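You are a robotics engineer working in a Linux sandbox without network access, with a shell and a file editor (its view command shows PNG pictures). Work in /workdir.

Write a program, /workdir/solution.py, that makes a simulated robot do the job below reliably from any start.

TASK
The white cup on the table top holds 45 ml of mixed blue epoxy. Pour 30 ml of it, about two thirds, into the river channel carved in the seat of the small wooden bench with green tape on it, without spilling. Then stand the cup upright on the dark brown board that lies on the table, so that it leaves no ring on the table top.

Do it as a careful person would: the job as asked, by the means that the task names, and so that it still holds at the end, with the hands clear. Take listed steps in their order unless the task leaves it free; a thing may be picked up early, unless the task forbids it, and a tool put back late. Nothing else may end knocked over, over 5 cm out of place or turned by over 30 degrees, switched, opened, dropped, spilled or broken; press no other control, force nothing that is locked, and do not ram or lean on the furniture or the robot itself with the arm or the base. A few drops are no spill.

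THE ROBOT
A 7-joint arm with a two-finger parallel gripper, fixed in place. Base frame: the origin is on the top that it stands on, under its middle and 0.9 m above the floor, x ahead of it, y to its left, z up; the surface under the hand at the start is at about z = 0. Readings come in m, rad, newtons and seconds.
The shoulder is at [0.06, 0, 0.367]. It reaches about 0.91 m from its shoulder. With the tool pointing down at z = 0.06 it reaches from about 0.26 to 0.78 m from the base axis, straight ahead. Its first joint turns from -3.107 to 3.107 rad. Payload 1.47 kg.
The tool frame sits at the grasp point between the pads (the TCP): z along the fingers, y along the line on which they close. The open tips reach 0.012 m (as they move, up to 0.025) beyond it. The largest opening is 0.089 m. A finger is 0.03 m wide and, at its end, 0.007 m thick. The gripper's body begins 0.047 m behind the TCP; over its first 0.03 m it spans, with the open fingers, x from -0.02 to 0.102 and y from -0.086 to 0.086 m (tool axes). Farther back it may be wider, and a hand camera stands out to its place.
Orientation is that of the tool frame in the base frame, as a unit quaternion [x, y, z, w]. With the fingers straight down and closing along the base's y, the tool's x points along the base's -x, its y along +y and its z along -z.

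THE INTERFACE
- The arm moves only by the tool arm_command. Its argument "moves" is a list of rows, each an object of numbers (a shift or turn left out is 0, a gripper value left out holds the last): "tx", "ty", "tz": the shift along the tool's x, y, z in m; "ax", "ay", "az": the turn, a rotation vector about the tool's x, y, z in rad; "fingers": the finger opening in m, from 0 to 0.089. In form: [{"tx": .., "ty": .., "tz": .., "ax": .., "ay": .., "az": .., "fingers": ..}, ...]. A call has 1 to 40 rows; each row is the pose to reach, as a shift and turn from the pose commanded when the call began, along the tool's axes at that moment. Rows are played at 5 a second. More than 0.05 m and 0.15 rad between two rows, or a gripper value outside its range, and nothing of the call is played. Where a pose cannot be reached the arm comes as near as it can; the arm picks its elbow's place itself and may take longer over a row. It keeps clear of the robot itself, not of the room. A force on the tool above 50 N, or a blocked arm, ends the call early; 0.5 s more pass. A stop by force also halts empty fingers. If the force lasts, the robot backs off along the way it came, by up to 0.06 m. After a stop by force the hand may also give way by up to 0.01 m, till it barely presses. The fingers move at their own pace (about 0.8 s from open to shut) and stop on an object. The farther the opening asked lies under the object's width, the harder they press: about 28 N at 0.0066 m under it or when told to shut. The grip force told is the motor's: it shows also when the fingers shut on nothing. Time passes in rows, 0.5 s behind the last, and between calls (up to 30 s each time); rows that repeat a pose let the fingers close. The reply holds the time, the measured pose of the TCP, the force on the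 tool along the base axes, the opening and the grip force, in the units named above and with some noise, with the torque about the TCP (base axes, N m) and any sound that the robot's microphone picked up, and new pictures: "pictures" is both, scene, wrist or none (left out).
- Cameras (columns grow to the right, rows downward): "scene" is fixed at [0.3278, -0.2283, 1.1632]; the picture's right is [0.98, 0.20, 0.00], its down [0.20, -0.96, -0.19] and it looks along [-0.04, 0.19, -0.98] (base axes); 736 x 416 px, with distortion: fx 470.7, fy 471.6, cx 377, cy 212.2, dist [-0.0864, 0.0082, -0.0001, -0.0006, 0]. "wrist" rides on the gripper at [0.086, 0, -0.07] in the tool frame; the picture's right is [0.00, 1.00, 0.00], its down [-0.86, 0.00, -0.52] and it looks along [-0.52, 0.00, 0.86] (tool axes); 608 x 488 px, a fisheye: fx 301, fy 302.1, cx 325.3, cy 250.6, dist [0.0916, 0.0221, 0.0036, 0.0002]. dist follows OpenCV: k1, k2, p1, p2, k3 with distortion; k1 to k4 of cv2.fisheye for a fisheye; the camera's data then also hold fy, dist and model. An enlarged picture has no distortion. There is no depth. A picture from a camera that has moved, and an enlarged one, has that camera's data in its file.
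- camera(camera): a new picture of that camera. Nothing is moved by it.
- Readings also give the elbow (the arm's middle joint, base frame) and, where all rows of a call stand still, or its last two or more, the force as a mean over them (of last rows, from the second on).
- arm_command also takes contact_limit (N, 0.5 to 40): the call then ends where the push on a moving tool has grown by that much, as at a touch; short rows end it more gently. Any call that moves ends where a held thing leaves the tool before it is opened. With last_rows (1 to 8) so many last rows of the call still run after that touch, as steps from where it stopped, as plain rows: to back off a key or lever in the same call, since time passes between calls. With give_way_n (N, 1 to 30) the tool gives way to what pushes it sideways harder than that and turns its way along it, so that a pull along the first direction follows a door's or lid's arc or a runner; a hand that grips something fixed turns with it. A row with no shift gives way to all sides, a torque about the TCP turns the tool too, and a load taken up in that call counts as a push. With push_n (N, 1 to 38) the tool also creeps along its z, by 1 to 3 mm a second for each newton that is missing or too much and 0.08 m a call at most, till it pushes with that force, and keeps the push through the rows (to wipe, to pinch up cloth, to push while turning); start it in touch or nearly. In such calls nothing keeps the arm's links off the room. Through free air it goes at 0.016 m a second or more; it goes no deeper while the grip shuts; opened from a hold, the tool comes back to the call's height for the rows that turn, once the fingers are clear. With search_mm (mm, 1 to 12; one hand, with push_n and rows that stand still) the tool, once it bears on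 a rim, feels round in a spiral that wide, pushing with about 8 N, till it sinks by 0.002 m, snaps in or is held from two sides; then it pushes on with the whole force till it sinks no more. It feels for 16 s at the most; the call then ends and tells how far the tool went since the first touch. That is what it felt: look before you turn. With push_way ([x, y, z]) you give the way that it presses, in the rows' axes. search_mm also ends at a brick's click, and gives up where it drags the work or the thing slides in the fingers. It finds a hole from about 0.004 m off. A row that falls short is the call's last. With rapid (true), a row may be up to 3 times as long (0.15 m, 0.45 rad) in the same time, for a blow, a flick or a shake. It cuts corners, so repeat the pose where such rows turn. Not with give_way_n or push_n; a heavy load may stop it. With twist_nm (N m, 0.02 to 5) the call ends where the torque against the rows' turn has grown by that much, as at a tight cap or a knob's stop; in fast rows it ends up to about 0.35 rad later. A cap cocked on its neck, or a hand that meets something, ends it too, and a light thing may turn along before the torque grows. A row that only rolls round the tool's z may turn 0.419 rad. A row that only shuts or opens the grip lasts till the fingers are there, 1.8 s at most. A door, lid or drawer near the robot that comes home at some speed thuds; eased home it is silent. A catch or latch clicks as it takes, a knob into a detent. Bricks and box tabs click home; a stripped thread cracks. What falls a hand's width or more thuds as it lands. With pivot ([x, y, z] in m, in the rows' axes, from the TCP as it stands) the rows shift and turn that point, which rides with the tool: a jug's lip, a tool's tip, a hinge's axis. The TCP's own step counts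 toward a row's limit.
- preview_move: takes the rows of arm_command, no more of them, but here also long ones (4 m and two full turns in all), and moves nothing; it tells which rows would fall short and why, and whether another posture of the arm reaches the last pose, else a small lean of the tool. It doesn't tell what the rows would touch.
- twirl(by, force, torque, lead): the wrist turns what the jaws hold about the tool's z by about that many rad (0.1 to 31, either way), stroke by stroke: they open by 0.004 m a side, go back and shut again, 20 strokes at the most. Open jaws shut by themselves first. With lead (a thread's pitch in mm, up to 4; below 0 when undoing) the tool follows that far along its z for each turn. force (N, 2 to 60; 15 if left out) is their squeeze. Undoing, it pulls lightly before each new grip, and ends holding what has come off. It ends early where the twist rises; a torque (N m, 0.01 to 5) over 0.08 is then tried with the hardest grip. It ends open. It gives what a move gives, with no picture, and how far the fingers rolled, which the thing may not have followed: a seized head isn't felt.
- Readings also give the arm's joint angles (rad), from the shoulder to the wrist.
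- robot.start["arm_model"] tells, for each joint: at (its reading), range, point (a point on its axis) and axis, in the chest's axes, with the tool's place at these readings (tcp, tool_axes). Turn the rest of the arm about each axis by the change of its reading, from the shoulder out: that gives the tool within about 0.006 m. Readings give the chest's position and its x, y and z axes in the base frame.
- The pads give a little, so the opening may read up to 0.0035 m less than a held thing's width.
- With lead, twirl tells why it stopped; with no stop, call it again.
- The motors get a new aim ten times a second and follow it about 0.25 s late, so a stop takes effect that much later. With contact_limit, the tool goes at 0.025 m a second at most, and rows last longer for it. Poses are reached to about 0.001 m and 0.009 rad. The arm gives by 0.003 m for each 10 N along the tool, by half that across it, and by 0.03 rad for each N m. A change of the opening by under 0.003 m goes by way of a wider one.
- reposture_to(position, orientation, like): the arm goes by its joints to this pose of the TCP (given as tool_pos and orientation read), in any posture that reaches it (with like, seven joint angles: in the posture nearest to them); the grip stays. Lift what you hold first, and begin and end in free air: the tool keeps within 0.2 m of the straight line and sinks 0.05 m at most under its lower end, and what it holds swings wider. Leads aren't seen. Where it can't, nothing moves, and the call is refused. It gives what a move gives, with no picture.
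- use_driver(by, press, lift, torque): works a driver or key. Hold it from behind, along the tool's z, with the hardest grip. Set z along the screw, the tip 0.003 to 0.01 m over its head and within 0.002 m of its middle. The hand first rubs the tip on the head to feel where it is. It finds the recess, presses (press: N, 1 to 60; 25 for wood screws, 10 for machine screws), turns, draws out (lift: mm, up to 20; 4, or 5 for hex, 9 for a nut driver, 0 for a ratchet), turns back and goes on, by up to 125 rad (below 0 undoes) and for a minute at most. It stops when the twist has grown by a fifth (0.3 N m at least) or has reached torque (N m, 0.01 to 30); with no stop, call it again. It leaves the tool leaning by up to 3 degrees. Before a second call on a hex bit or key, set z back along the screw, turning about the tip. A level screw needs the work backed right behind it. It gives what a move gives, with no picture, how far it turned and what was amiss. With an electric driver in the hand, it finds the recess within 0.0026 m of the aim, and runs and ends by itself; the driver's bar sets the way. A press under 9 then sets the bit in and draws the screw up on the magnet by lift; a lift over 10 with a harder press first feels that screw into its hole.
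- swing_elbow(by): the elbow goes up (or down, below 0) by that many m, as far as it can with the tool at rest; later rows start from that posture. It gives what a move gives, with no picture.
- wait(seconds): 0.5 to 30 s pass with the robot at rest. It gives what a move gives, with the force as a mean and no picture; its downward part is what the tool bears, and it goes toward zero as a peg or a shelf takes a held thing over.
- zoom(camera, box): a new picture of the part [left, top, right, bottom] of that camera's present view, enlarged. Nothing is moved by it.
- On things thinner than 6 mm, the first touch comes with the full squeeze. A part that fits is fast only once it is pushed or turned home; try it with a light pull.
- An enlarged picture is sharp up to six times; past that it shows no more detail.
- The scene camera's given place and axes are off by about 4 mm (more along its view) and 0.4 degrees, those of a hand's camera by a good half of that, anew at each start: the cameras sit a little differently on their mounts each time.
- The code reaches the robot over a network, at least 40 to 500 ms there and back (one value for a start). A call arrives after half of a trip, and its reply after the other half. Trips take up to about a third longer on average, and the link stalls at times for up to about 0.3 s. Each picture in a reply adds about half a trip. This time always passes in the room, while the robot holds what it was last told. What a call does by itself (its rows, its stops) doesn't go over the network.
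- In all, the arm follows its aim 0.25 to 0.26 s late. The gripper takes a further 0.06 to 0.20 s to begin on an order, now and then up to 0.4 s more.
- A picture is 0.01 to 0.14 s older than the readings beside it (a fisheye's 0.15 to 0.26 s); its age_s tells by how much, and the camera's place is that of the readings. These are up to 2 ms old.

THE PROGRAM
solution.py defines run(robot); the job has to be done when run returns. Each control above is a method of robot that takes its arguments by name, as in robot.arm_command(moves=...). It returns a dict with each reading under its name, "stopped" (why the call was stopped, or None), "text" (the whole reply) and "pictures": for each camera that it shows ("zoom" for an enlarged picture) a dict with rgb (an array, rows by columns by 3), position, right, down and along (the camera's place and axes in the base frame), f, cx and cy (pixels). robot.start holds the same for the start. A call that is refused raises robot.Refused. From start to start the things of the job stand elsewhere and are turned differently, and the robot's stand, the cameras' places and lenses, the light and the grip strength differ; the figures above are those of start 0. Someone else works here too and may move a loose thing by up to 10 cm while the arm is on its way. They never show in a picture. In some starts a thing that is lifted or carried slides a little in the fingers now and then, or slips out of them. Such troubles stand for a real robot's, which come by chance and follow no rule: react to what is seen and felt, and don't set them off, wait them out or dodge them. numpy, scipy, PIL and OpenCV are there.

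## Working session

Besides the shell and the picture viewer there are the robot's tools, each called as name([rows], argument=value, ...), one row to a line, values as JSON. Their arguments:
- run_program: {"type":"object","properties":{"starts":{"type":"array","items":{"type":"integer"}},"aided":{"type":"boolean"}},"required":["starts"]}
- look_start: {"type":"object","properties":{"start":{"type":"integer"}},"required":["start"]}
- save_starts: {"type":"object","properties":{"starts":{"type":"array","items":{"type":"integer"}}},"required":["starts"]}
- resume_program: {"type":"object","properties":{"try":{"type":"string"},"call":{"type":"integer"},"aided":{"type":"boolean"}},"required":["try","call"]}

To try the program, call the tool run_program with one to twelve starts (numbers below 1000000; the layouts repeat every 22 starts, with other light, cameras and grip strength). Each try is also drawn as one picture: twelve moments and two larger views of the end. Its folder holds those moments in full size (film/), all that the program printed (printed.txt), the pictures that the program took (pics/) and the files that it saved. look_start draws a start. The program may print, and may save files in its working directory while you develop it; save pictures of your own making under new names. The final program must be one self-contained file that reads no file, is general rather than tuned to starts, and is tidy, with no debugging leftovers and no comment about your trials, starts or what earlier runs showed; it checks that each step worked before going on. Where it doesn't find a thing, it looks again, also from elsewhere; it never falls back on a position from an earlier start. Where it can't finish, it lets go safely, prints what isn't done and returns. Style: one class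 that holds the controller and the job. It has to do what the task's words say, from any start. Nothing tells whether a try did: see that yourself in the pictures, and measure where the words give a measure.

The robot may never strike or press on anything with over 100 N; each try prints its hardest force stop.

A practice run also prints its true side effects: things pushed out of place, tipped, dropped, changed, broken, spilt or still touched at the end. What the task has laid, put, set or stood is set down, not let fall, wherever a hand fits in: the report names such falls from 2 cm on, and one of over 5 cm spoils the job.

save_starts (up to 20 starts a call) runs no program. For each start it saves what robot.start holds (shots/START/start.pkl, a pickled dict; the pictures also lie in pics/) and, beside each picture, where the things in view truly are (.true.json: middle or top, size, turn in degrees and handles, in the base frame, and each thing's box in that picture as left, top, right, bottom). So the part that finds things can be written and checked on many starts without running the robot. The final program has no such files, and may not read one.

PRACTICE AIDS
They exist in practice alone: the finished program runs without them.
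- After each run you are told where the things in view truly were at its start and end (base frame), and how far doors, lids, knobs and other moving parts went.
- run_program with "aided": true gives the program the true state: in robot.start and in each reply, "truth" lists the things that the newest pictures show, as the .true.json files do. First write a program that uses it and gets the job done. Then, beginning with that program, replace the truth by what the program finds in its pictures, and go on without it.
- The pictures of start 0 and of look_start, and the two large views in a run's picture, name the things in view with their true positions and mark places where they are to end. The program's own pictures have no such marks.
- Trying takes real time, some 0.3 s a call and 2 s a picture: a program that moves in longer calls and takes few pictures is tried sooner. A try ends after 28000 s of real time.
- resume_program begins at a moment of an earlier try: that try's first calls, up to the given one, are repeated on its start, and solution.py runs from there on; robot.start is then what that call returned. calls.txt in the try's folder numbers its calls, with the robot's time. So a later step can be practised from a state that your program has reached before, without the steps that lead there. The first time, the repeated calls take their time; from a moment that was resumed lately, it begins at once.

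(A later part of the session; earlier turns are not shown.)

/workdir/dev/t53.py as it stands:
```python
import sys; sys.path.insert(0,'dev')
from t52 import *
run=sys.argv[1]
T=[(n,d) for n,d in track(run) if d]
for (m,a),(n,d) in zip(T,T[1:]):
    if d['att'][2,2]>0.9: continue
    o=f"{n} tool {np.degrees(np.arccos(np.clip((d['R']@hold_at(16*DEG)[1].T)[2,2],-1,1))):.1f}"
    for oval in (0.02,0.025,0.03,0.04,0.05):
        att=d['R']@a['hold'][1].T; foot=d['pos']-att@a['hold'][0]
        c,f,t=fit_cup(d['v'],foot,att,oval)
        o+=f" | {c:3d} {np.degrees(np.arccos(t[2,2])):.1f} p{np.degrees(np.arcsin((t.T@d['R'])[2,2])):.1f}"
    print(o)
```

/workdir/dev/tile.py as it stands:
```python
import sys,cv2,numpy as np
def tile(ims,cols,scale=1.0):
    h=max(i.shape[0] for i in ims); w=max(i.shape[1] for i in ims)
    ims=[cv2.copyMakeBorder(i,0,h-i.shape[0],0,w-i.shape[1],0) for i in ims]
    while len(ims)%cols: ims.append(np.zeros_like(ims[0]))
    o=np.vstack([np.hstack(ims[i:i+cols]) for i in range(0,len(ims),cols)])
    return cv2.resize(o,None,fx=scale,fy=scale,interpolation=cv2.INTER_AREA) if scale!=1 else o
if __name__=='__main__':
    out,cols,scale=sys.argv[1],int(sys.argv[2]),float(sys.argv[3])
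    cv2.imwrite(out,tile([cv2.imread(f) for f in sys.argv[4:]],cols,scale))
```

run_program(starts=[124,125,126,127,128,129,130,131,132,133,134,135])

```text
start 124: the program ran to its end; ended at 162 s after 62 calls; force stops 0; side effects: none; picture: runs/048_start124/film.png
truly, at the start (base frame, m): mixing cup middle [0.465, 0.027, 0.047], turned 48.0 degrees; model bench middle [0.336, -0.379, 0.1], turned 72.0 degrees; walnut offcut middle [0.292, 0.319, 0.01], turned 72.0 degrees
truly, at the end (base frame, m): mixing cup middle [0.324, 0.304, 0.066], turned 44.0 degrees; model bench middle [0.336, -0.379, 0.1], turned 72.0 degrees; walnut offcut middle [0.292, 0.319, 0.01], turned 72.0 degrees
truly, parts that move: cam clamp lever turns from 0 (shut) to 90 (open) degrees: 0 at the start, 0 to 0 on the way, 0 at the end; rasp disc turns from 0 (shut) to 360 (open) degrees: 0 at the start, 0 to 0 on the way, 0 at the end; tape tail turns from -8 (shut) to 120 (open) degrees: 0 at the start, 0 to 0 on the way, 0 at the end
Poured about 31 ml into the channel.
The cup stands on the board.

start 125: the program ran to its end; ended at 132 s after 63 calls; force stops 0; side effects: none; picture: runs/048_start125/film.png
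truly, at the start (base frame, m): mixing cup middle [0.473, -0.227, 0.047], turned 47.0 degrees; model bench middle [0.879, -0.205, 0.1], turned -108.0 degrees; walnut offcut middle [0.659, -0.563, 0.01], turned 116.0 degrees; rasp disc middle [0.333, -0.107, 0.101], turned to 0.0 degrees (shut 0.0, open 360.0)
truly, at the end (base frame, m): mixing cup middle [0.672, -0.563, 0.066], turned -41.0 degrees; model bench middle [0.879, -0.205, 0.1], turned -108.0 degrees; walnut offcut middle [0.659, -0.563, 0.01], turned 116.0 degrees; long tape strip middle [0.792, -0.244, 0.178], turned -108.0 degrees
truly, parts that move: rasp disc turns from 0 (shut) to 360 (open) degrees: 0 at the start, 0 to 0 on the way, 0 at the end; cam clamp lever turns from 0 (shut) to 90 (open) degrees: 0 at the start, 0 to 0 on the way, 0 at the end; grinder switch slides from 0 (shut) to 12 (open) mm: 0 at the start, 0 to 0 on the way, 0 at the end; clamp drawer slides from 0 (shut) to 380 (open) mm: 0 at the start, 0 to 0 on the way, 0 at the end; tape tail turns from -8 (shut) to 120 (open) degrees: 0 at the start, 0 to 0 on the way, 0 at the end
Poured about 29 ml into the channel.
The cup stands on the board.

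start 126: the program ran to its end; ended at 205 s after 103 calls; force stops 0; side effects: none; picture: runs/048_start126/film.png
truly, at the start (base frame, m): mixing cup middle [0.239, 0.287, 0.047], turned -141.0 degrees; model bench middle [0.49, 0.183, 0.1], turned 129.0 degrees; walnut offcut middle [0.266, 0.615, 0.01], turned 90.0 degrees; long tape strip middle [0.501, 0.27, 0.178], turned 129.0 degrees; short tape strip middle [0.612, 0.136, 0.183], turned 129.0 degrees
truly, at the end (base frame, m): mixing cup middle [0.268, 0.622, 0.066], turned -7.0 degrees; model bench middle [0.49, 0.183, 0.1], turned 129.0 degrees; walnut offcut middle [0.267, 0.615, 0.01], turned 90.0 degrees; long tape strip middle [0.501, 0.27, 0.178], turned 129.0 degrees
truly, parts that move: clamp drawer slides from 0 (shut) to 380 (open) mm: 0 at the start, 0 to 0 on the way, 0 at the end; cam clamp lever turns from 0 (shut) to 90 (open) degrees: 0 at the start, 0 to 0 on the way, 0 at the end; rasp disc turns from 0 (shut) to 360 (open) degrees: 0 at the start, 0 to 0 on the way, 0 at the end; tape tail turns from -8 (shut) to 120 (open) degrees: 0 at the start, 0 to 0 on the way, 0 at the end
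Trouble: the cup is not wholly on the board.
Poured about 30 ml into the channel.
The cup stands on the board.

start 127: the program ran to its end; ended at 133 s after 63 calls; force stops 0; side effects: none; picture: runs/048_start127/film.png
truly, at the start (base frame, m): mixing cup middle [0.368, 0.287, 0.047], turned 11.0 degrees; model bench middle [0.507, 0.042, 0.1], turned -42.0 degrees; walnut offcut middle [0.214, 0.409, 0.01], turned 149.0 degrees
truly, at the end (base frame, m): mixing cup middle [0.249, 0.46, 0.066], turned 71.0 degrees; model bench middle [0.507, 0.042, 0.1], turned -42.0 degrees; walnut offcut middle [0.214, 0.409, 0.01], turned 149.0 degrees
truly, parts that move: rasp disc turns from 0 (shut) to 360 (open) degrees: 0 at the start, 0 to 0 on the way, 0 at the end; cam clamp lever turns from 0 (shut) to 90 (open) degrees: 0 at the start, 0 to 0 on the way, 0 at the end; grinder switch slides from 0 (shut) to 12 (open) mm: 0 at the start, 0 to 0 on the way, 0 at the end; tape tail turns from -8 (shut) to 120 (open) degrees: 0 at the start, 0 to 0 on the way, 0 at the end
Poured about 30 ml into the channel.
The cup stands on the board.

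start 128: the program ran to its end; ended at 151 s after 62 calls; force stops 0; side effects: none; picture: runs/048_start128/film.png
truly, at the start (base frame, m): mixing cup middle [0.65, -0.354, 0.047], turned -4.0 degrees; model bench middle [0.803, -0.082, 0.1], turned 6.0 degrees; walnut offcut middle [0.922, -0.441, 0.01], turned 85.0 degrees; short tape strip middle [0.697, -0.161, 0.183], turned 6.0 degrees
truly, at the end (base frame, m): mixing cup middle [0.781, -0.425, 0.066], turned -16.0 degrees; model bench middle [0.803, -0.082, 0.1], turned 6.0 degrees; walnut offcut middle [0.922, -0.441, 0.01], turned 85.0 degrees; short tape strip middle [0.697, -0.161, 0.183], turned 6.0 degrees; long tape strip middle [0.869, -0.13, 0.178], turned 6.0 degrees
truly, parts that move: cam clamp lever turns from 0 (shut) to 90 (open) degrees: 0 at the start, 0 to 0 on the way, 0 at the end; rasp disc turns from 0 (shut) to 360 (open) degrees: 0 at the start, 0 to 0 on the way, 0 at the end
Poured about 31 ml into the channel.
The cup stands on the board.

start 129: the program ran to its end; ended at 140 s after 62 calls; force stops 0; side effects: none; picture: runs/048_start129/film.png
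truly, at the start (base frame, m): mixing cup middle [0.493, 0.012, 0.047], turned 49.0 degrees; model bench middle [0.225, -0.301, 0.1], turned 150.0 degrees; walnut offcut middle [0.346, 0.069, 0.01], turned -168.0 degrees
truly, at the end (base frame, m): mixing cup middle [0.345, 0.069, 0.066], turned -11.0 degrees; model bench middle [0.225, -0.301, 0.1], turned 150.0 degrees; walnut offcut middle [0.346, 0.069, 0.01], turned -168.0 degrees; long tape strip middle [0.202, -0.209, 0.178], turned 150.0 degrees; short tape strip middle [0.359, -0.303, 0.183], turned 150.0 degrees
truly, parts that move: rasp disc turns from 0 (shut) to 360 (open) degrees: 0 at the start, 0 to 0 on the way, 0 at the end; cam clamp lever turns from 0 (shut) to 90 (open) degrees: 0 at the start, 0 to 0 on the way, 0 at the end; grinder switch slides from 0 (shut) to 12 (open) mm: 0 at the start, 0 to 0 on the way, 0 at the end
Poured about 30 ml into the channel.
The cup stands on the board.

start 130: the program ran to its end; ended at 130 s after 62 calls; force stops 0; side effects: none; picture: runs/048_start130/film.png
truly, at the start (base frame, m): mixing cup middle [0.866, -0.204, 0.047], turned 96.0 degrees; model bench middle [0.952, 0.022, 0.1], turned 15.0 degrees; walnut offcut middle [0.672, -0.269, 0.01], turned -7.0 degrees; rasp disc middle [0.333, -0.057, 0.101], turned to 0.0 degrees (shut 0.0, open 360.0)
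truly, at the end (base frame, m): mixing cup middle [0.674, -0.265, 0.066], turned 77.0 degrees; model bench middle [0.952, 0.022, 0.1], turned 15.0 degrees; walnut offcut middle [0.672, -0.269, 0.01], turned -7.0 degrees; short tape strip middle [0.86, -0.078, 0.183], turned 15.0 degrees; rasp disc middle [0.333, -0.057, 0.101], turned to 0.0 degrees (shut 0.0, open 360.0)
truly, parts that move: rasp disc turns from 0 (shut) to 360 (open) degrees: 0 at the start, 0 to 0 on the way, 0 at the end; cam clamp lever turns from 0 (shut) to 90 (open) degrees: 0 at the start, 0 to 0 on the way, 0 at the end
Poured about 28 ml into the channel.
The cup stands on the board.

start 131: the program ran to its end; ended at 135 s after 62 calls; force stops 0; side effects: none; picture: runs/048_start131/film.png
truly, at the start (base frame, m): mixing cup middle [0.603, -0.094, 0.047], turned -19.0 degrees; model bench middle [0.805, 0.187, 0.1], turned -155.0 degrees; walnut offcut middle [0.741, -0.44, 0.01], turned 81.0 degrees; rasp disc middle [0.233, -0.057, 0.101], turned to 0.0 degrees (shut 0.0, open 360.0)
truly, at the end (base frame, m): mixing cup middle [0.743, -0.445, 0.066], turned -99.0 degrees; model bench middle [0.805, 0.187, 0.1], turned -155.0 degrees; walnut offcut middle [0.741, -0.44, 0.01], turned 81.0 degrees
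truly, parts that move: rasp disc turns from 0 (shut) to 360 (open) degrees: 0 at the start, 0 to 0 on the way, 0 at the end; cam clamp lever turns from 0 (shut) to 90 (open) degrees: 0 at the start, 0 to 0 on the way, 0 at the end
Poured about 29 ml into the channel.
The cup stands on the board.

start 132: the program ran to its end; ended at 166 s after 62 calls; force stops 0; side effects: none; picture: runs/048_start132/film.png
truly, at the start (base frame, m): mixing cup middle [0.636, 0.121, 0.047], turned 14.0 degrees; model bench middle [0.336, -0.207, 0.1], turned 95.0 degrees; walnut offcut middle [0.325, 0.252, 0.01], turned 3.0 degrees; long tape strip middle [0.385, -0.142, 0.178], turned 95.0 degrees; short tape strip middle [0.412, -0.315, 0.183], turned 95.0 degrees
truly, at the end (base frame, m): mixing cup middle [0.328, 0.21, 0.066], turned -58.0 degrees; model bench middle [0.336, -0.207, 0.1], turned 95.0 degrees; walnut offcut middle [0.325, 0.252, 0.01], turned 3.0 degrees; long tape strip middle [0.385, -0.142, 0.178], turned 95.0 degrees
truly, parts that move: cam clamp lever turns from 0 (shut) to 90 (open) degrees: 0 at the start, 0 to 0 on the way, 0 at the end; rasp disc turns from 0 (shut) to 360 (open) degrees: 0 at the start, 0 to 0 on the way, 0 at the end; grinder switch slides from 0 (shut) to 12 (open) mm: 0 at the start, 0 to 0 on the way, 0 at the end; tape tail turns from -8 (shut) to 120 (open) degrees: 0 at the start, 0 to 0 on the way, 0 at the end
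Poured about 29 ml into the channel.
The cup stands on the board.

start 133: the program ran to its end; ended at 126 s after 62 calls; force stops 0; side effects: none; picture: runs/048_start133/film.png
truly, at the start (base frame, m): mixing cup middle [0.355, 0.043, 0.047], turned 173.0 degrees; model bench middle [0.414, -0.194, 0.1], turned -140.0 degrees; walnut offcut middle [0.558, 0.223, 0.01], turned -174.0 degrees; short tape strip middle [0.46, -0.066, 0.183], turned -140.0 degrees; long tape strip middle [0.322, -0.19, 0.178], turned -140.0 degrees
truly, at the end (base frame, m): mixing cup middle [0.561, 0.26, 0.066], turned -107.0 degrees; model bench middle [0.414, -0.194, 0.1], turned -140.0 degrees; walnut offcut middle [0.558, 0.223, 0.01], turned -174.0 degrees; short tape strip middle [0.46, -0.066, 0.183], turned -140.0 degrees
truly, parts that move: cam clamp lever turns from 0 (shut) to 90 (open) degrees: 0 at the start, 0 to 0 on the way, 0 at the end; rasp disc turns from 0 (shut) to 360 (open) degrees: 0 at the start, 0 to 0 on the way, 0 at the end
Poured about 31 ml into the channel.
The cup stands on the board.

start 134: the program ran to its end; ended at 194 s after 83 calls; force stops 0; side effects: none; picture: runs/048_start134/film.png
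truly, at the start (base frame, m): mixing cup middle [0.536, -0.302, 0.047], turned 157.0 degrees; model bench middle [0.721, 0.171, 0.1], turned -109.0 degrees; walnut offcut middle [0.801, -0.317, 0.01], turned -41.0 degrees; long tape strip middle [0.633, 0.133, 0.178], turned -109.0 degrees; short tape strip middle [0.697, 0.302, 0.183], turned -109.0 degrees
truly, at the end (base frame, m): mixing cup middle [0.802, -0.313, 0.066], turned 120.0 degrees; model bench middle [0.721, 0.171, 0.1], turned -109.0 degrees; walnut offcut middle [0.801, -0.317, 0.01], turned -41.0 degrees
truly, parts that move: cam clamp lever turns from 0 (shut) to 90 (open) degrees: 0 at the start, 0 to 0 on the way, 0 at the end; rasp disc turns from 0 (shut) to 360 (open) degrees: 0 at the start, 0 to 0 on the way, 0 at the end; tape tail turns from -8 (shut) to 120 (open) degrees: 0 at the start, 0 to 0 on the way, 0 at the end
Not done: 30 ml were to be poured; about 37 ml have left the cup.
The cup stands on the board.

start 135: the program ran to its end; ended at 183 s after 77 calls; force stops 0; side effects: none; picture: runs/048_start135/film.png
truly, at the start (base frame, m): mixing cup middle [0.284, 0.103, 0.047], turned 27.0 degrees; model bench middle [0.49, -0.147, 0.1], turned 83.0 degrees; walnut offcut middle [0.592, 0.207, 0.01], turned -50.0 degrees
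truly, at the end (base frame, m): mixing cup middle [0.592, 0.206, 0.066], turned 92.0 degrees; model bench middle [0.49, -0.147, 0.1], turned 83.0 degrees; walnut offcut middle [0.592, 0.207, 0.01], turned -50.0 degrees; long tape strip middle [0.561, -0.095, 0.178], turned 83.0 degrees
truly, parts that move: rasp disc turns from 0 (shut) to 360 (open) degrees: 0 at the start, 0 to 0 on the way, 0 at the end; grinder switch slides from 0 (shut) to 12 (open) mm: 0 at the start, 0 to 0 on the way, 0 at the end; cam clamp lever turns from 0 (shut) to 90 (open) degrees: 0 at the start, 0 to 0 on the way, 0 at the end
Trouble: the bench does not show where it was.
Poured about 30 ml into the channel.
The cup stands on the board.
```

```bash
cd /workdir; cmp solution.py /tmp/plain_048.py; python3 dev/t52.py runs/048_start134 runs/048_start135 runs/048_start126; python3 dev/t53.py runs/048_start134; ls runs/048_start134/pics | grep png | tr '\n' ' '; echo; cat runs/048_start134/calls.txt | tr '\n' ';'; echo; ls runs/048_start135/pics | grep png | tr '\n' ' '; echo; ls runs/048_start126/pics | grep png | tr '\n' ' '
```

```text
048_start134 13:0.3(+0.2) 20:0.5(+0.5) 23:0.5(+0.5) 27:0.4(+0.4) 28:0.4(+0.5) 31:42.9(+2.4) 34:64.5(+2.4) 41:77.3(+2.4) 46:80.3(+2.1) 53:- 57:- 59:- 61:45.5(+3.1) 65:72.6(+2.5) 69:77.6(+5.2) 74:79.6(+6.0) 80:- 83:- 86:- 88:- 91:- 95:- 101:- 103:0.5(+3.7)
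048_start135 13:0.3(+0.0) 21:1.6(+0.5) 23:1.6(+0.4) 27:0.4(+0.4) 28:0.4(+0.3) 31:44.9(+0.3) 36:0.1(+0.3) 38:0.1(+0.3) 42:0.1(+0.3) 46:0.1(+0.3) 47:0.1(+0.3) 50:44.9(+0.3) 54:63.3(+0.8) 60:77.9(+0.6) 65:79.5(+0.5) 71:0.2(+0.3) 75:0.1(+0.3) 78:2.0(+0.3) 80:1.9(+0.3) 83:2.0(+0.0) 86:0.6(+0.4) 92:- 94:-
048_start126 13:0.7(+0.4) 20:1.0(+0.2) 22:0.9(+0.2) 26:0.3(+0.3) 27:0.3(+0.3) 30:45.4(-0.1) 34:63.3(+0.5) 40:77.8(+0.6) 45:79.6(+0.5) 52:0.2(+0.3) 55:0.2(+0.2) 59:9.2(+0.6) 61:11.3(+0.0) 64:11.3(+0.1) 68:10.8(+0.2) 74:- 76:- 83:- 86:- 88:- 92:1.7(+0.0) 100:4.2(-0.1) 104:9.4(+0.3) 106:9.3(+0.1) 109:9.0(+0.2) 113:7.8(+0.0) 119:- 121:-
31 tool 45.4 | 100 43.0 p-15.2 | 100 43.0 p-15.0 | 100 42.9 p-14.7 |  99 43.1 p-14.4 |  93 43.5 p-13.0
34 tool 66.9 | 103 64.4 p-15.2 | 104 64.5 p-15.0 | 105 64.5 p-14.7 | 103 64.6 p-14.4 |  97 64.7 p-14.0
41 tool 79.6 |  67 74.9 p-12.9 |  81 77.3 p-13.4 |  69 75.1 p-12.6 |  78 77.2 p-12.3 |  86 76.7 p-10.6
46 tool 82.4 |  65 77.6 p-12.9 |  67 77.8 p-12.7 |  67 78.0 p-12.5 |  65 78.1 p-12.1 |  65 78.3 p-12.0
61 tool 48.5 |  68 45.3 p-10.5 |  38 41.2 p-6.0 |  66 44.8 p-9.1 |  62 44.7 p-8.4 |  54 43.3 p-8.7
65 tool 75.2 |  85 72.7 p-14.4 |  83 72.6 p-13.3 |  82 72.7 p-12.9 |  86 72.4 p-12.3 |  88 72.7 p-11.0
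69 tool 82.8 |  86 80.1 p-15.0 |  80 79.7 p-13.8 |  75 80.4 p-13.6 |  81 79.9 p-12.3 |  79 79.8 p-11.5
74 tool 85.6 |  82 79.8 p-13.4 |  88 79.1 p-12.9 |  85 79.4 p-12.4 |  83 79.6 p-11.5 |  87 80.0 p-10.5
000_scene.png 000_wrist.png 001_scene.png 002_wrist.png 005_scene.png 006_wrist.png 009_wrist.png 010_zoom.png 013_wrist.png 020_wrist.png 022_scene.png 023_wrist.png 026_scene.png 027_wrist.png 028_wrist.png 031_wrist.png 034_wrist.png 041_wrist.png 046_wrist.png 053_wrist.png 057_wrist.png 058_zoom.png 059_wrist.png 061_wrist.png 065_wrist.png 069_wrist.png 074_wrist.png 080_wrist.png 081_zoom.png 082_scene.png 083_wrist.png 085_scene.png 086_wrist.png 088_wrist.png 089_scene.png 091_wrist.png 092_scene.png 095_wrist.png 101_wrist.png 102_zoom.png 103_wrist.png 
1 0.1 s camera;2 0.4 s camera;3 10.8 s reposture_to;4 11.0 s camera;5 11.3 s camera;6 18.7 s arm_command;7 18.9 s camera;8 19.5 s zoom;9 27.5 s arm_command;10 27.7 s camera;11 30.0 s arm_command;12 32.1 s arm_command;13 33.2 s wait;14 35.3 s arm_command;15 38.2 s arm_command;16 38.3 s camera;17 39.5 s camera;18 39.8 s camera;19 48.4 s arm_command;20 48.6 s camera;21 48.9 s camera;22 51.9 s camera;23 55.9 s arm_command;24 56.1 s camera;25 59.7 s arm_command;26 60.9 s wait;27 61.1 s camera;28 68.1 s arm_command;29 74.2 s arm_command;30 75.9 s wait;31 76.0 s camera;32 82.9 s arm_command;33 91.6 s wait;34 91.8 s camera;35 97.2 s arm_command;36 99.3 s wait;37 103.2 s arm_command;38 105.9 s wait;39 106.1 s camera;40 108.2 s arm_command;41 110.8 s wait;42 111.0 s camera;43 111.9 s zoom;44 112.3 s camera;45 116.1 s arm_command;46 116.3 s camera;47 122.5 s arm_command;48 123.7 s wait;49 123.9 s camera;50 131.6 s arm_command;51 133.2 s wait;52 133.4 s camera;53 138.8 s arm_command;54 147.5 s wait;55 147.7 s camera;56 153.8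 s arm_command;57 156.0 s wait;58 159.7 s arm_command;59 162.3 s wait;60 162.5 s camera;61 163.2 s zoom;62 163.6 s camera;63 163.9 s camera;64 170.2 s arm_command;65 170.3 s camera;66 170.6 s camera;67 174.6 s arm_command;68 174.8 s camera;69 175.6 s camera;70 177.3 s arm_command;71 177.4 s camera;72 178.1 s camera;73 179.9 s arm_command;74 182.6 s arm_command;75 182.7 s camera;76 185.2 s arm_command;77 186.4 s wait;78 188.9 s arm_command;79 190.8 s arm_command;80 190.9 s camera;81 191.5 s zoom;82 191.8 s camera;83 194.3 s arm_command;
000_scene.png 000_wrist.png 001_scene.png 002_wrist.png 005_scene.png 006_wrist.png 009_wrist.png 010_zoom.png 013_wrist.png 021_wrist.png 022_scene.png 023_wrist.png 026_scene.png 027_wrist.png 028_wrist.png 031_wrist.png 032_scene.png 036_wrist.png 037_scene.png 038_wrist.png 041_scene.png 042_wrist.png 045_scene.png 046_wrist.png 047_wrist.png 050_wrist.png 051_scene.png 054_wrist.png 060_wrist.png 065_wrist.png 071_wrist.png 072_zoom.png 074_scene.png 075_wrist.png 077_scene.png 078_wrist.png 080_wrist.png 081_scene.png 083_wrist.png 086_wrist.png 092_wrist.png 093_zoom.png 094_wrist.png 
000_scene.png 000_wrist.png 001_scene.png 002_wrist.png 005_scene.png 006_wrist.png 009_wrist.png 010_zoom.png 013_wrist.png 020_wrist.png 021_scene.png 022_wrist.png 025_scene.png 026_wrist.png 027_wrist.png 030_wrist.png 034_wrist.png 040_wrist.png 045_wrist.png 052_wrist.png 053_zoom.png 054_scene.png 055_wrist.png 058_scene.png 059_wrist.png 061_wrist.png 062_scene.png 064_wrist.png 065_scene.png 068_wrist.png 074_wrist.png 075_zoom.png 076_wrist.png 082_scene.png 083_wrist.png 085_scene.png 086_wrist.png 088_wrist.png 089_zoom.png 092_wrist.png 099_scene.png 100_wrist.png 103_scene.png 104_wrist.png 106_wrist.png 107_scene.png 109_wrist.png 110_scene.png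 113_wrist.png 119_wrist.png 120_zoom.png 121_wrist.png 
```

```bash
cd /workdir; P=runs/048_start134/pics; python3 dev/tile.py out/a.png 4 0.8 $P/028_wrist.png $P/034_wrist.png $P/041_wrist.png $P/046_wrist.png $P/053_wrist.png $P/057_wrist.png $P/058_zoom.png $P/065_wrist.png $P/069_wrist.png $P/074_wrist.png $P/080_wrist.png $P/081_zoom.png
```

```text
(no output)
```

View /workdir/out/a.png

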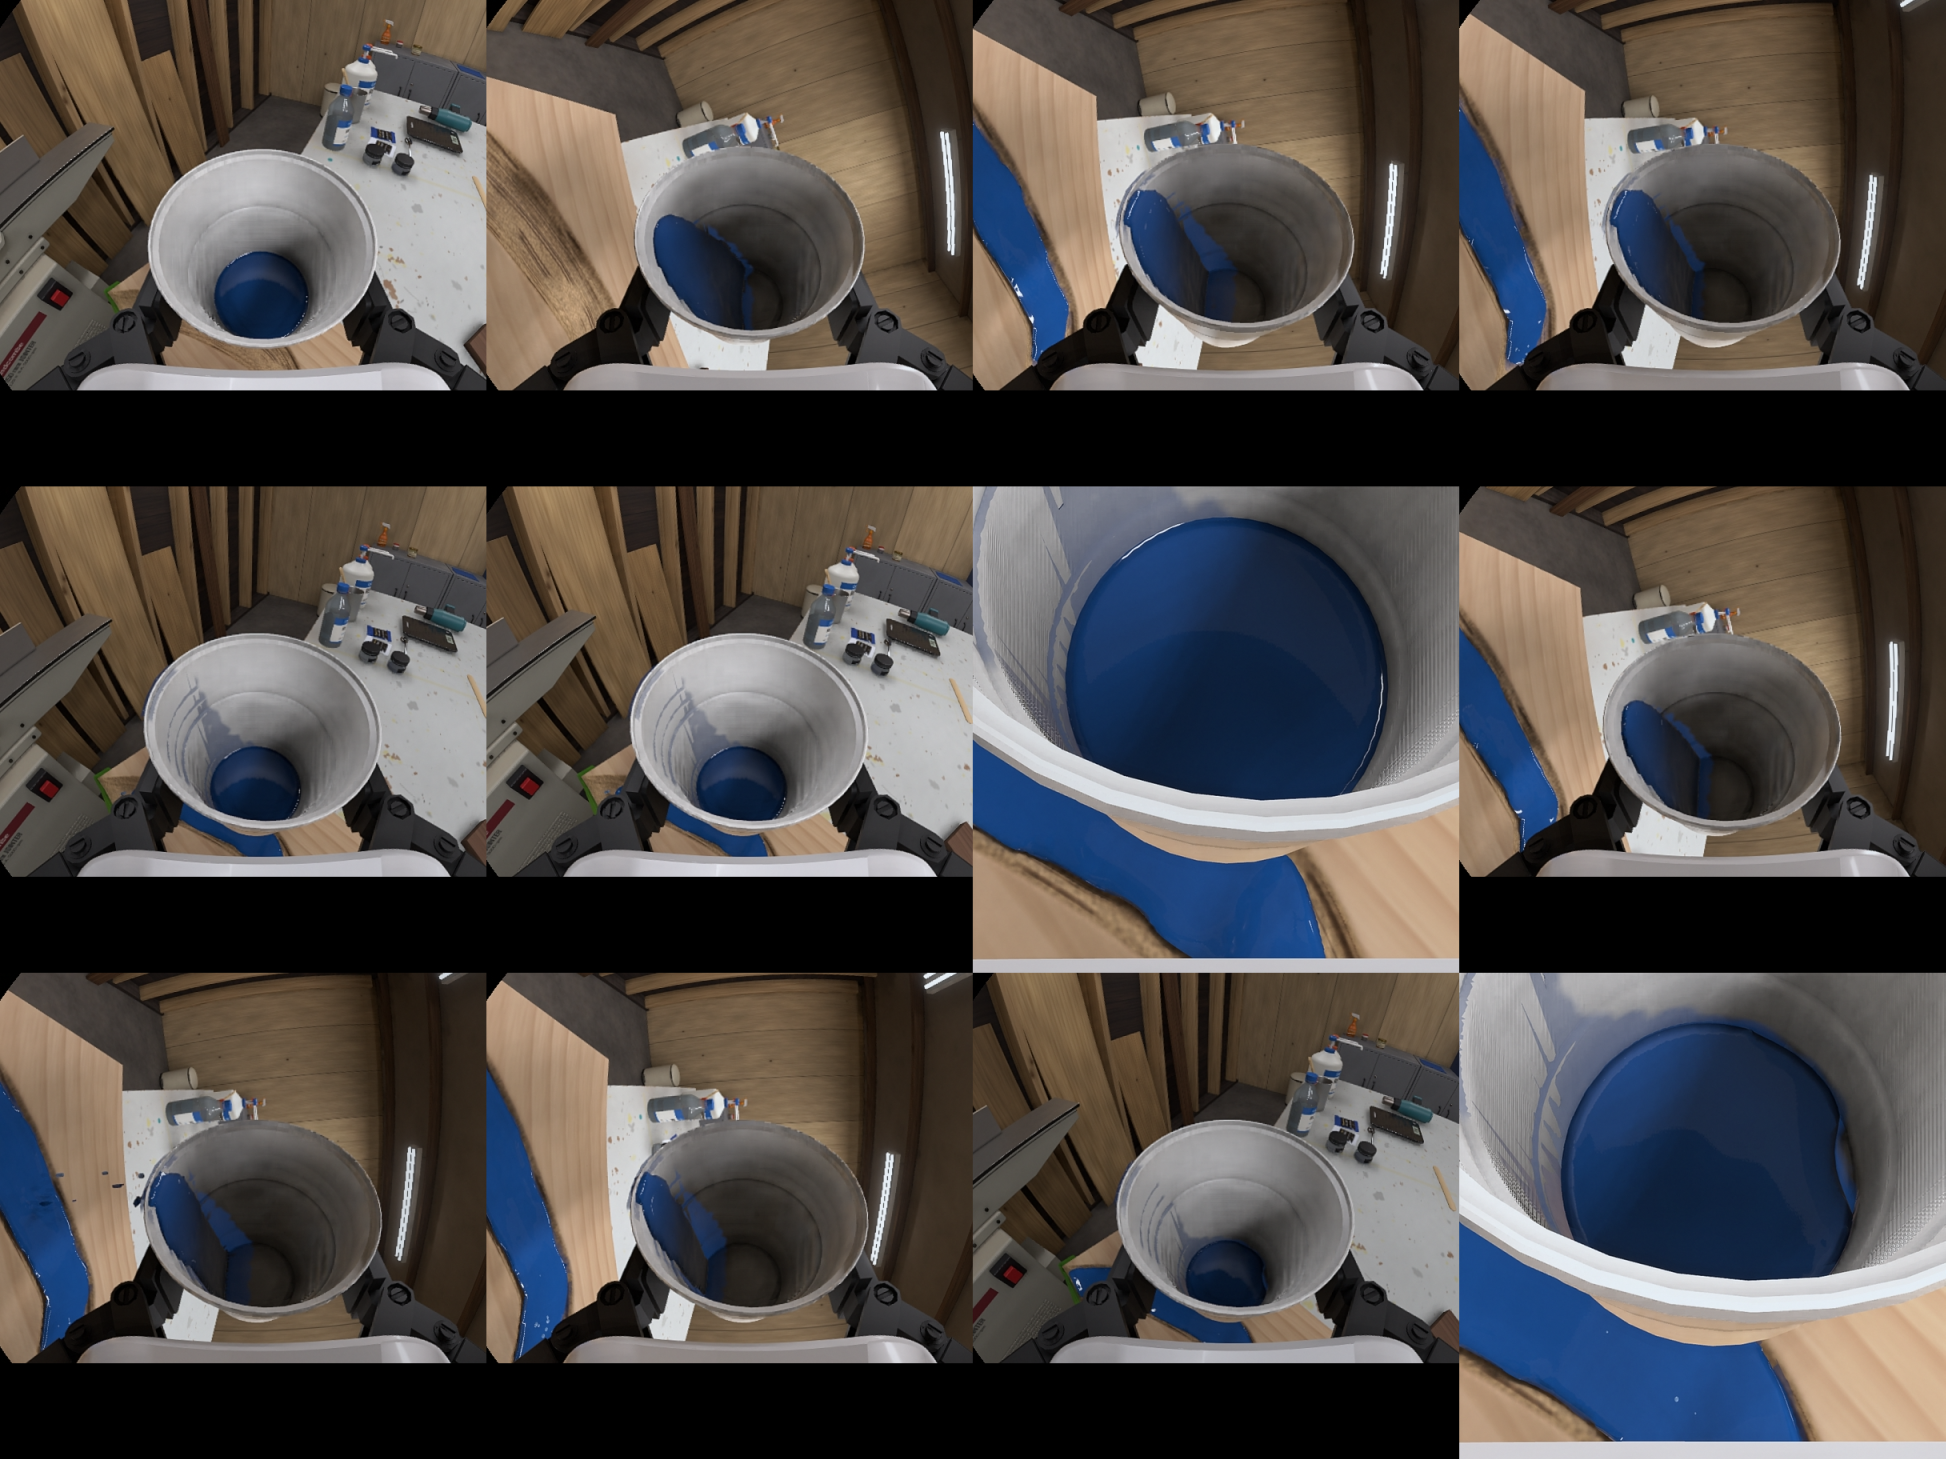

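```bash
cd /workdir && cmp solution.py /tmp/plain_048.py && wc -l solution.py src/* && cat src/f_job*
```

```text
  1613 solution.py
    93 src/a_head.py
   274 src/b_geom.py
   265 src/c_fine.py
   221 src/c_vision.py
   286 src/d_class.py
   187 src/e_plan.py
   287 src/f_job.py
  3226 total

    # ------------------------------------------------------------ taking the cup

    def go_above_cup(self):
        """Bring the hand above the cup in a posture that suits the whole job. Gives the plan."""
        for plan in self.plan_grasps():
            positions, orientations = leave_path(hold_at(plan["pitch"]), self.cup[None],
                                                 np.array([plan["facing"]]))
            try:
                self.read(self.robot.reposture_to(
                    position=positions[0, -1].tolist(), like=plan["above"].tolist(),
                    orientation=Rotation.from_matrix(orientations[0, -1]).as_quat().tolist()))
            except self.robot.Refused:
                continue
            if not self.reply["stopped"] and abs(self.joints - plan["above"]).max() < 0.5:
                return plan
        raise RuntimeError("found no way to take the cup")

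    def take_cup(self):
        self.lost.add("cup")
        self.survey("cup", "bench", "board")
        plan = self.go_above_cup()
        hold, facing = hold_at(plan["pitch"]), np.array([plan["facing"]])
        planned = self.cup
        self.lost.add("cup")
        self.look_round("cup", "bench", "board")
        if "cup" in self.lost:
            self.doubt("cup")
        if spacing(self.cup, planned) > 0.04:
            raise RuntimeError("the cup is not where it was")
        path = backward(leave_path(hold, self.cup[None], facing))
        if self.follow(self.joints, path, HAND, self.cup)[1][0] > plan["cost"] + 0.8:
            self.rejected.append(plan["above"])
            raise RuntimeError("the way down to the cup is too tight")
        self.move((path[0][0, :-4], path[1][0, :-4]))

        planned, self.cup = self.cup, self.centre_cup()
        if spacing(self.cup, planned) > 0.025:
            raise RuntimeError("the cup has been moved")
        path = backward(leave_path(hold, self.cup[None], facing))
        self.move((path[0][0, -4:], path[1][0, -4:]), stride=0.005, contact_limit=4)
        self.close_on_cup(hold, facing[0])

        self.move(self.foot_over(self.cup, 0.02), stride=0.006)
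        self.move(self.foot_over(self.cup, CARRY_HEIGHT - self.cup[2]), stride=0.03)

    def close_on_cup(self, hold, facing):
        """With the open fingers round the cup: set them true, and grip it lightly."""
        self.hold = hold
        try:
            self.gauge_cup()
            self.cup = np.r_[self.cup_pose()[0][:2], self.cup[2]]
        finally:
            self.hold = None
        self.move(tool_for(hold, self.cup, about_z(facing)), stride=0.003)
        self.grip(SHUT)
        self.hold, self.on_board = hold, False
        self.check_grip()

    def foot_over(self, spot, height):
        """The pose that brings the cup's foot to this height over a spot, without a turn."""
        return self.position + spot + height * UP - self.cup_pose()[0], self.orientation

    # ------------------------------------------------------------ pouring

    def excess(self):
        return self.volume - (FULL_ML - POUR_ML)

    def carry(self, foot, facing, lean=(0, 0, 0)):
        self.move(carry_path(self.hold, self.arm["points"][0], *self.carrying(),
                             foot[None], np.array([facing]), lean), stride=0.03)

    def go_over_bench(self):
        """Carry the cup to where it can be tipped over the channel; gives that way to pour."""
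        self.gauge_cup()
        self.survey("bench")
        options = self.pour_options(self.joints, self.hold, *self.carrying())
        if not options:
            self.stand_cup()
            raise RuntimeError("the channel is out of reach with this grip")
        option = next((option for option in options[:4] if self.places_after(option, self.hold)),
                      options[0])
        planned = self.bench
        self.carry(option["foot"], option["facing"])
        self.look_round("bench")
        if spacing(self.bench, planned) > 0.025:
            raise RuntimeError("the bench has been moved")
        return option

    def measure_content(self):
        """Hold the cup truly upright and read what is in it, if enough of the epoxy shows."""
        for _ in range(3):
            self.pause(2)
            view = self.gauge_cup()
            foot, attitude = self.cup_pose()
            if attitude[2, 2] > np.cos(1.5 * DEG):
                close = self.look_closer(view, foot + ring(0.04, pool_of(self.volume)[0]))
                reading, count = fit_pool(close, foot, attitude, self.oval(), self.volume)
                if count >= 50:
                    # The tilt tells as much as the reading, unless the two are far apart.
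                    self.volume = reading - np.clip((reading - self.volume) / 2, -2.5, 2.5)
                return
            self.move(tool_for(self.hold, foot, about_z(self.carrying()[1])), swing=0.05)

    def tilt(self, option, start, end, swing):
        """Tip the cup from one tilt to another, with its lip over the channel all the way."""
        target = on_thing(self.bench, along_channel(option["share"])[0], SEAT_HEIGHT)
        self.move(tilt_path(self.hold, target[None], np.array([option["way"]]),
                            np.array([option["facing"]]), np.linspace(start, end, 8)[1:]),
                  stride=0.02, swing=swing)

    def pour_once(self, option, deepest):
        """Tip the cup by stages, minding the channel and how the cup sits, and right it again."""
        self.gauge_cup()
        self.tilt(option, 0, AIM_TILT, 0.08)
        self.recheck("bench", self.look_past_cup())
        tilt, onset = AIM_TILT, tilt_for(self.volume) - 4 * DEG
        for goal, swing, dwell in ((onset, 0.05, 0.5), (deepest - 2 * DEG, 0.005, 1),
                                   (deepest, 0.005, DWELL)):
            before, self.volume = self.volume, min(self.volume, left_at(goal))
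            self.tilt(option, tilt, goal, swing)
            self.pause(dwell)
            self.look_past_cup()
            tilt, self.volume = goal, min(before, left_at(np.arccos(self.cup_pose()[1][2, 2])))
        self.tilt(option, tilt, DRIP_TILT, 0.05)
        self.pause(1.5)
        self.tilt(option, DRIP_TILT, 0, 0.08)

    def pour(self):
        """Pour to the tilt that leaves a third in the cup, measure, and pour again if need be."""
        option = self.go_over_bench()
        if self.volume < FULL_ML:
            self.measure_content()
        deepest = tilt_for(FULL_ML - POUR_ML + SHORT_ML)
        for _ in range(4):
            if self.excess() < TOLERANCE_ML:
                self.poured = True
                return
            self.pour_once(option, deepest)
            expected = self.volume
            self.measure_content()
            # Where more is left than the tilt should leave, the next pour goes that much deeper.
            lag = tilt_for(expected) - tilt_for(self.volume)
            deepest = min(deepest + np.clip(0.7 * lag, 0, 2 * DEG), LAST_TILT)
        raise RuntimeError("the pour did not come to its measure")

    # ------------------------------------------------------------ setting the cup down

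    def stand_cup(self):
        """Stand the cup on the board, let go, and see that it stands there."""
        self.survey("board")
        options = self.place_options(self.joints, self.hold, *self.carrying())
        if not options:
            self.carry_back()
            raise RuntimeError("found no way to the board")
        over, planned = options[0]["foot"], self.board
        self.carry(over, options[0]["facing"], lean_for(self.hold))
        self.look_round("board")
        if spacing(self.board, planned) > 0.025:
            raise RuntimeError("the board has been moved")
        for height in (0.045, 0.02):
            self.move(self.foot_over(along_board(self.board, over), height), stride=0.03)
            self.recheck("board", self.look_past_cup())
        self.set_down(along_board(self.board, over))
        self.move((self.position + 0.1 * UP, self.orientation))
        self.cup = self.centre_cup()
        self.recheck("board", self.look("wrist"))
        self.withdraw()
        if box_distance(self.cup, self.board, BOARD_HALF, 1) > 0.004 - FOOT_RADIUS:
            raise RuntimeError("the cup is not wholly on the board")
        self.on_board = True

    def set_down(self, spot):
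        """Lower the cup until the spot stops it, open, and draw the fingers back."""
        self.move(self.foot_over(spot, 0.012), stride=0.005)
        for _ in range(4):
            self.try_move(self.foot_over(spot, -0.006), stride=0.0015, contact_limit=1)
            before = self.hold
            self.look_past_cup()
            foot, attitude = self.cup_pose()
            gap = foot[2] - FOOT_RADIUS * np.hypot(*attitude[:2, 2]) - spot[2]
            if gap < 0.0035 and (gap > -0.0035 or self.hold is before):
                self.cup, self.hold = np.r_[foot[:2], spot[2]], None
                self.grip(OPEN)
                self.move(self.drawn_back(), stride=0.01)
                return
            self.check_grip()
        raise RuntimeError("the cup found no footing")

    def carry_back(self):
        """Carry the cup to above the place where it was taken from."""
        facings = np.arange(0, 360, 15) * DEG
        costs = self.standing_costs(self.joints, self.hold, *self.carrying(),
                                    np.tile(self.cup, (len(facings), 1)), facings)
        if not np.isfinite(costs.min()):
            raise RuntimeError("found no way back with the cup")
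        self.carry(np.r_[self.cup[:2], CARRY_HEIGHT], facings[costs.argmin()], lean_for(self.hold))

    def put_back(self):
        """Stand the cup where it was taken from."""
        self.carry_back()
        self.move(self.foot_over(self.cup, 0.04), stride=0.03)
        self.look_past_cup()
        self.set_down(self.cup)
        self.withdraw()

    def drawn_back(self):
        """The pose with the open fingers drawn back from round the cup."""
        return self.position - STANDOFF * self.orientation[:, 2], self.orientation

    def withdraw(self):
        rise = max(CLEAR_HEIGHT - self.position[2], 0)
        self.try_move((self.position + rise * UP, self.orientation))

    # ------------------------------------------------------------ the whole job

    def attempt(self, step):
        """Do a step, and recover if it fails. Gives the trouble, or None."""
        try:
            step()
            return None
        except (RuntimeError, LookupError, self.robot.Refused) as trouble:
            print(f"Trouble: {trouble}.")
            for remedy in (self.right_cup, self.clear_hand):
                with suppress(RuntimeError, self.robot.Refused):
                    remedy()
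            return trouble

    def right_cup(self):
        """Bring a held cup upright at the carrying height."""
        if self.hold is not None:
            foot, attitude = self.cup_pose()
            mouth = foot + CUP_HEIGHT * attitude[:, 2]
            upright = about_z(self.carrying()[1])
            self.move(tool_for(self.hold, np.r_[mouth[:2], CARRY_HEIGHT], upright),
                      stride=0.02, swing=0.06)
            self.pause(1)

    def clear_hand(self):
        """Open an empty hand and draw it back and up."""
        if self.hold is None:
            self.grip(OPEN)
            if self.position[2] < CLEAR_HEIGHT - 0.01 and self.orientation[2, 2] < 0:
                self.try_move(self.drawn_back(), stride=0.01)
            self.withdraw()

    def finish(self):
        """Do what is left of the job."""
        if self.hold is None:
            self.take_cup()
        if not self.poured:
            self.pour()
        self.stand_cup()

    def run(self):
        troubles = []
        while len(troubles) < 10:
            trouble = self.attempt(self.finish)
            troubles.append(str(trouble))
            repeats = troubles.count(str(trouble))
            if trouble is None or isinstance(trouble, LookupError) or repeats > 3:
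                break
            if repeats == (3 if self.poured else 2) and self.hold is not None:
                # The next attempt then begins with a fresh grip.
                self.attempt(self.put_back if self.poured else self.stand_cup)
        for step in (self.stand_cup, self.put_back, self.put_back):
            if self.hold is not None:
                self.attempt(step)
        self.report()

    def report(self):
        gone = FULL_ML - self.volume
        if self.poured and abs(gone - POUR_ML) < 2 * TOLERANCE_ML:
            print(f"Poured about {gone:.0f} ml into the channel.")
        else:
            print(f"Not done: {POUR_ML:.0f} ml were to be poured; "
                  f"about {gone:.0f} ml have left the cup.")
        if self.on_board:
            print("The cup stands on the board.")
        elif self.hold is None:
            print("Not done: the cup is not on the board.")
        else:
            print("Not done: found no safe place to let go of the cup.")


def run(robot):
    EpoxyJob(robot).run()
```

```bash
cd /workdir && ls runs | tail -14 && cat runs/048_start134/printed.txt && cat dev/t52.py
```

```text
047_start122
047_start123
048_start124
048_start125
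048_start126
048_start127
048_start128
048_start129
048_start130
048_start131
048_start132
048_start133
048_start134
048_start135
Not done: 30 ml were to be poured; about 37 ml have left the cup.
The cup stands on the board.
import sys,glob,json,re,os; sys.path.insert(0,'.')
import numpy as np, cv2
import solution as S
from solution import *
MOUNT=np.array([[0,1,0],[-0.857,0,-0.515],[-0.515,0,0.857]])
def pic(path):
    v=json.load(open(path[:-4]+'.json')); v['rgb']=cv2.imread(path)[:,:,::-1].copy()
    return make_view(v,np.zeros((0,3)),np.zeros(0))
def tool(v):
    R=Rotation.from_matrix(camera_axes(v).T@MOUNT).as_matrix()
    return v['position']-R@(0.086,0,-0.07),R
def track(run):
    hold=None; out=[]
    for p in sorted(glob.glob(f'{run}/pics/*_wrist.png')):
        n=int(os.path.basename(p)[:3])
        if n<13: continue
        v=pic(p); pos,R=tool(v)
        if hold is None: hold=hold_at(np.arcsin(-R[2,2]))
        att=R@hold[1].T; foot=pos-att@hold[0]
        r=track_cup(v,foot,att,0.03 if n>13 else 0)
        if r is None: out.append((n,None)); continue
        foot,att=r; hold=(pos-foot)@att,att.T@R
        out.append((n,dict(v=v,pos=pos,R=R,hold=hold,foot=foot,att=att)))
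    return out
if __name__=='__main__':
  for run in sys.argv[1:]:
    print(run[5:],' '.join(f"{n}:-" if d is None else f"{n}:{np.degrees(np.arccos(d['att'][2,2])):.1f}({np.degrees(d['hold'][1][2,1]):+.1f})" for n,d in track(run)))
```

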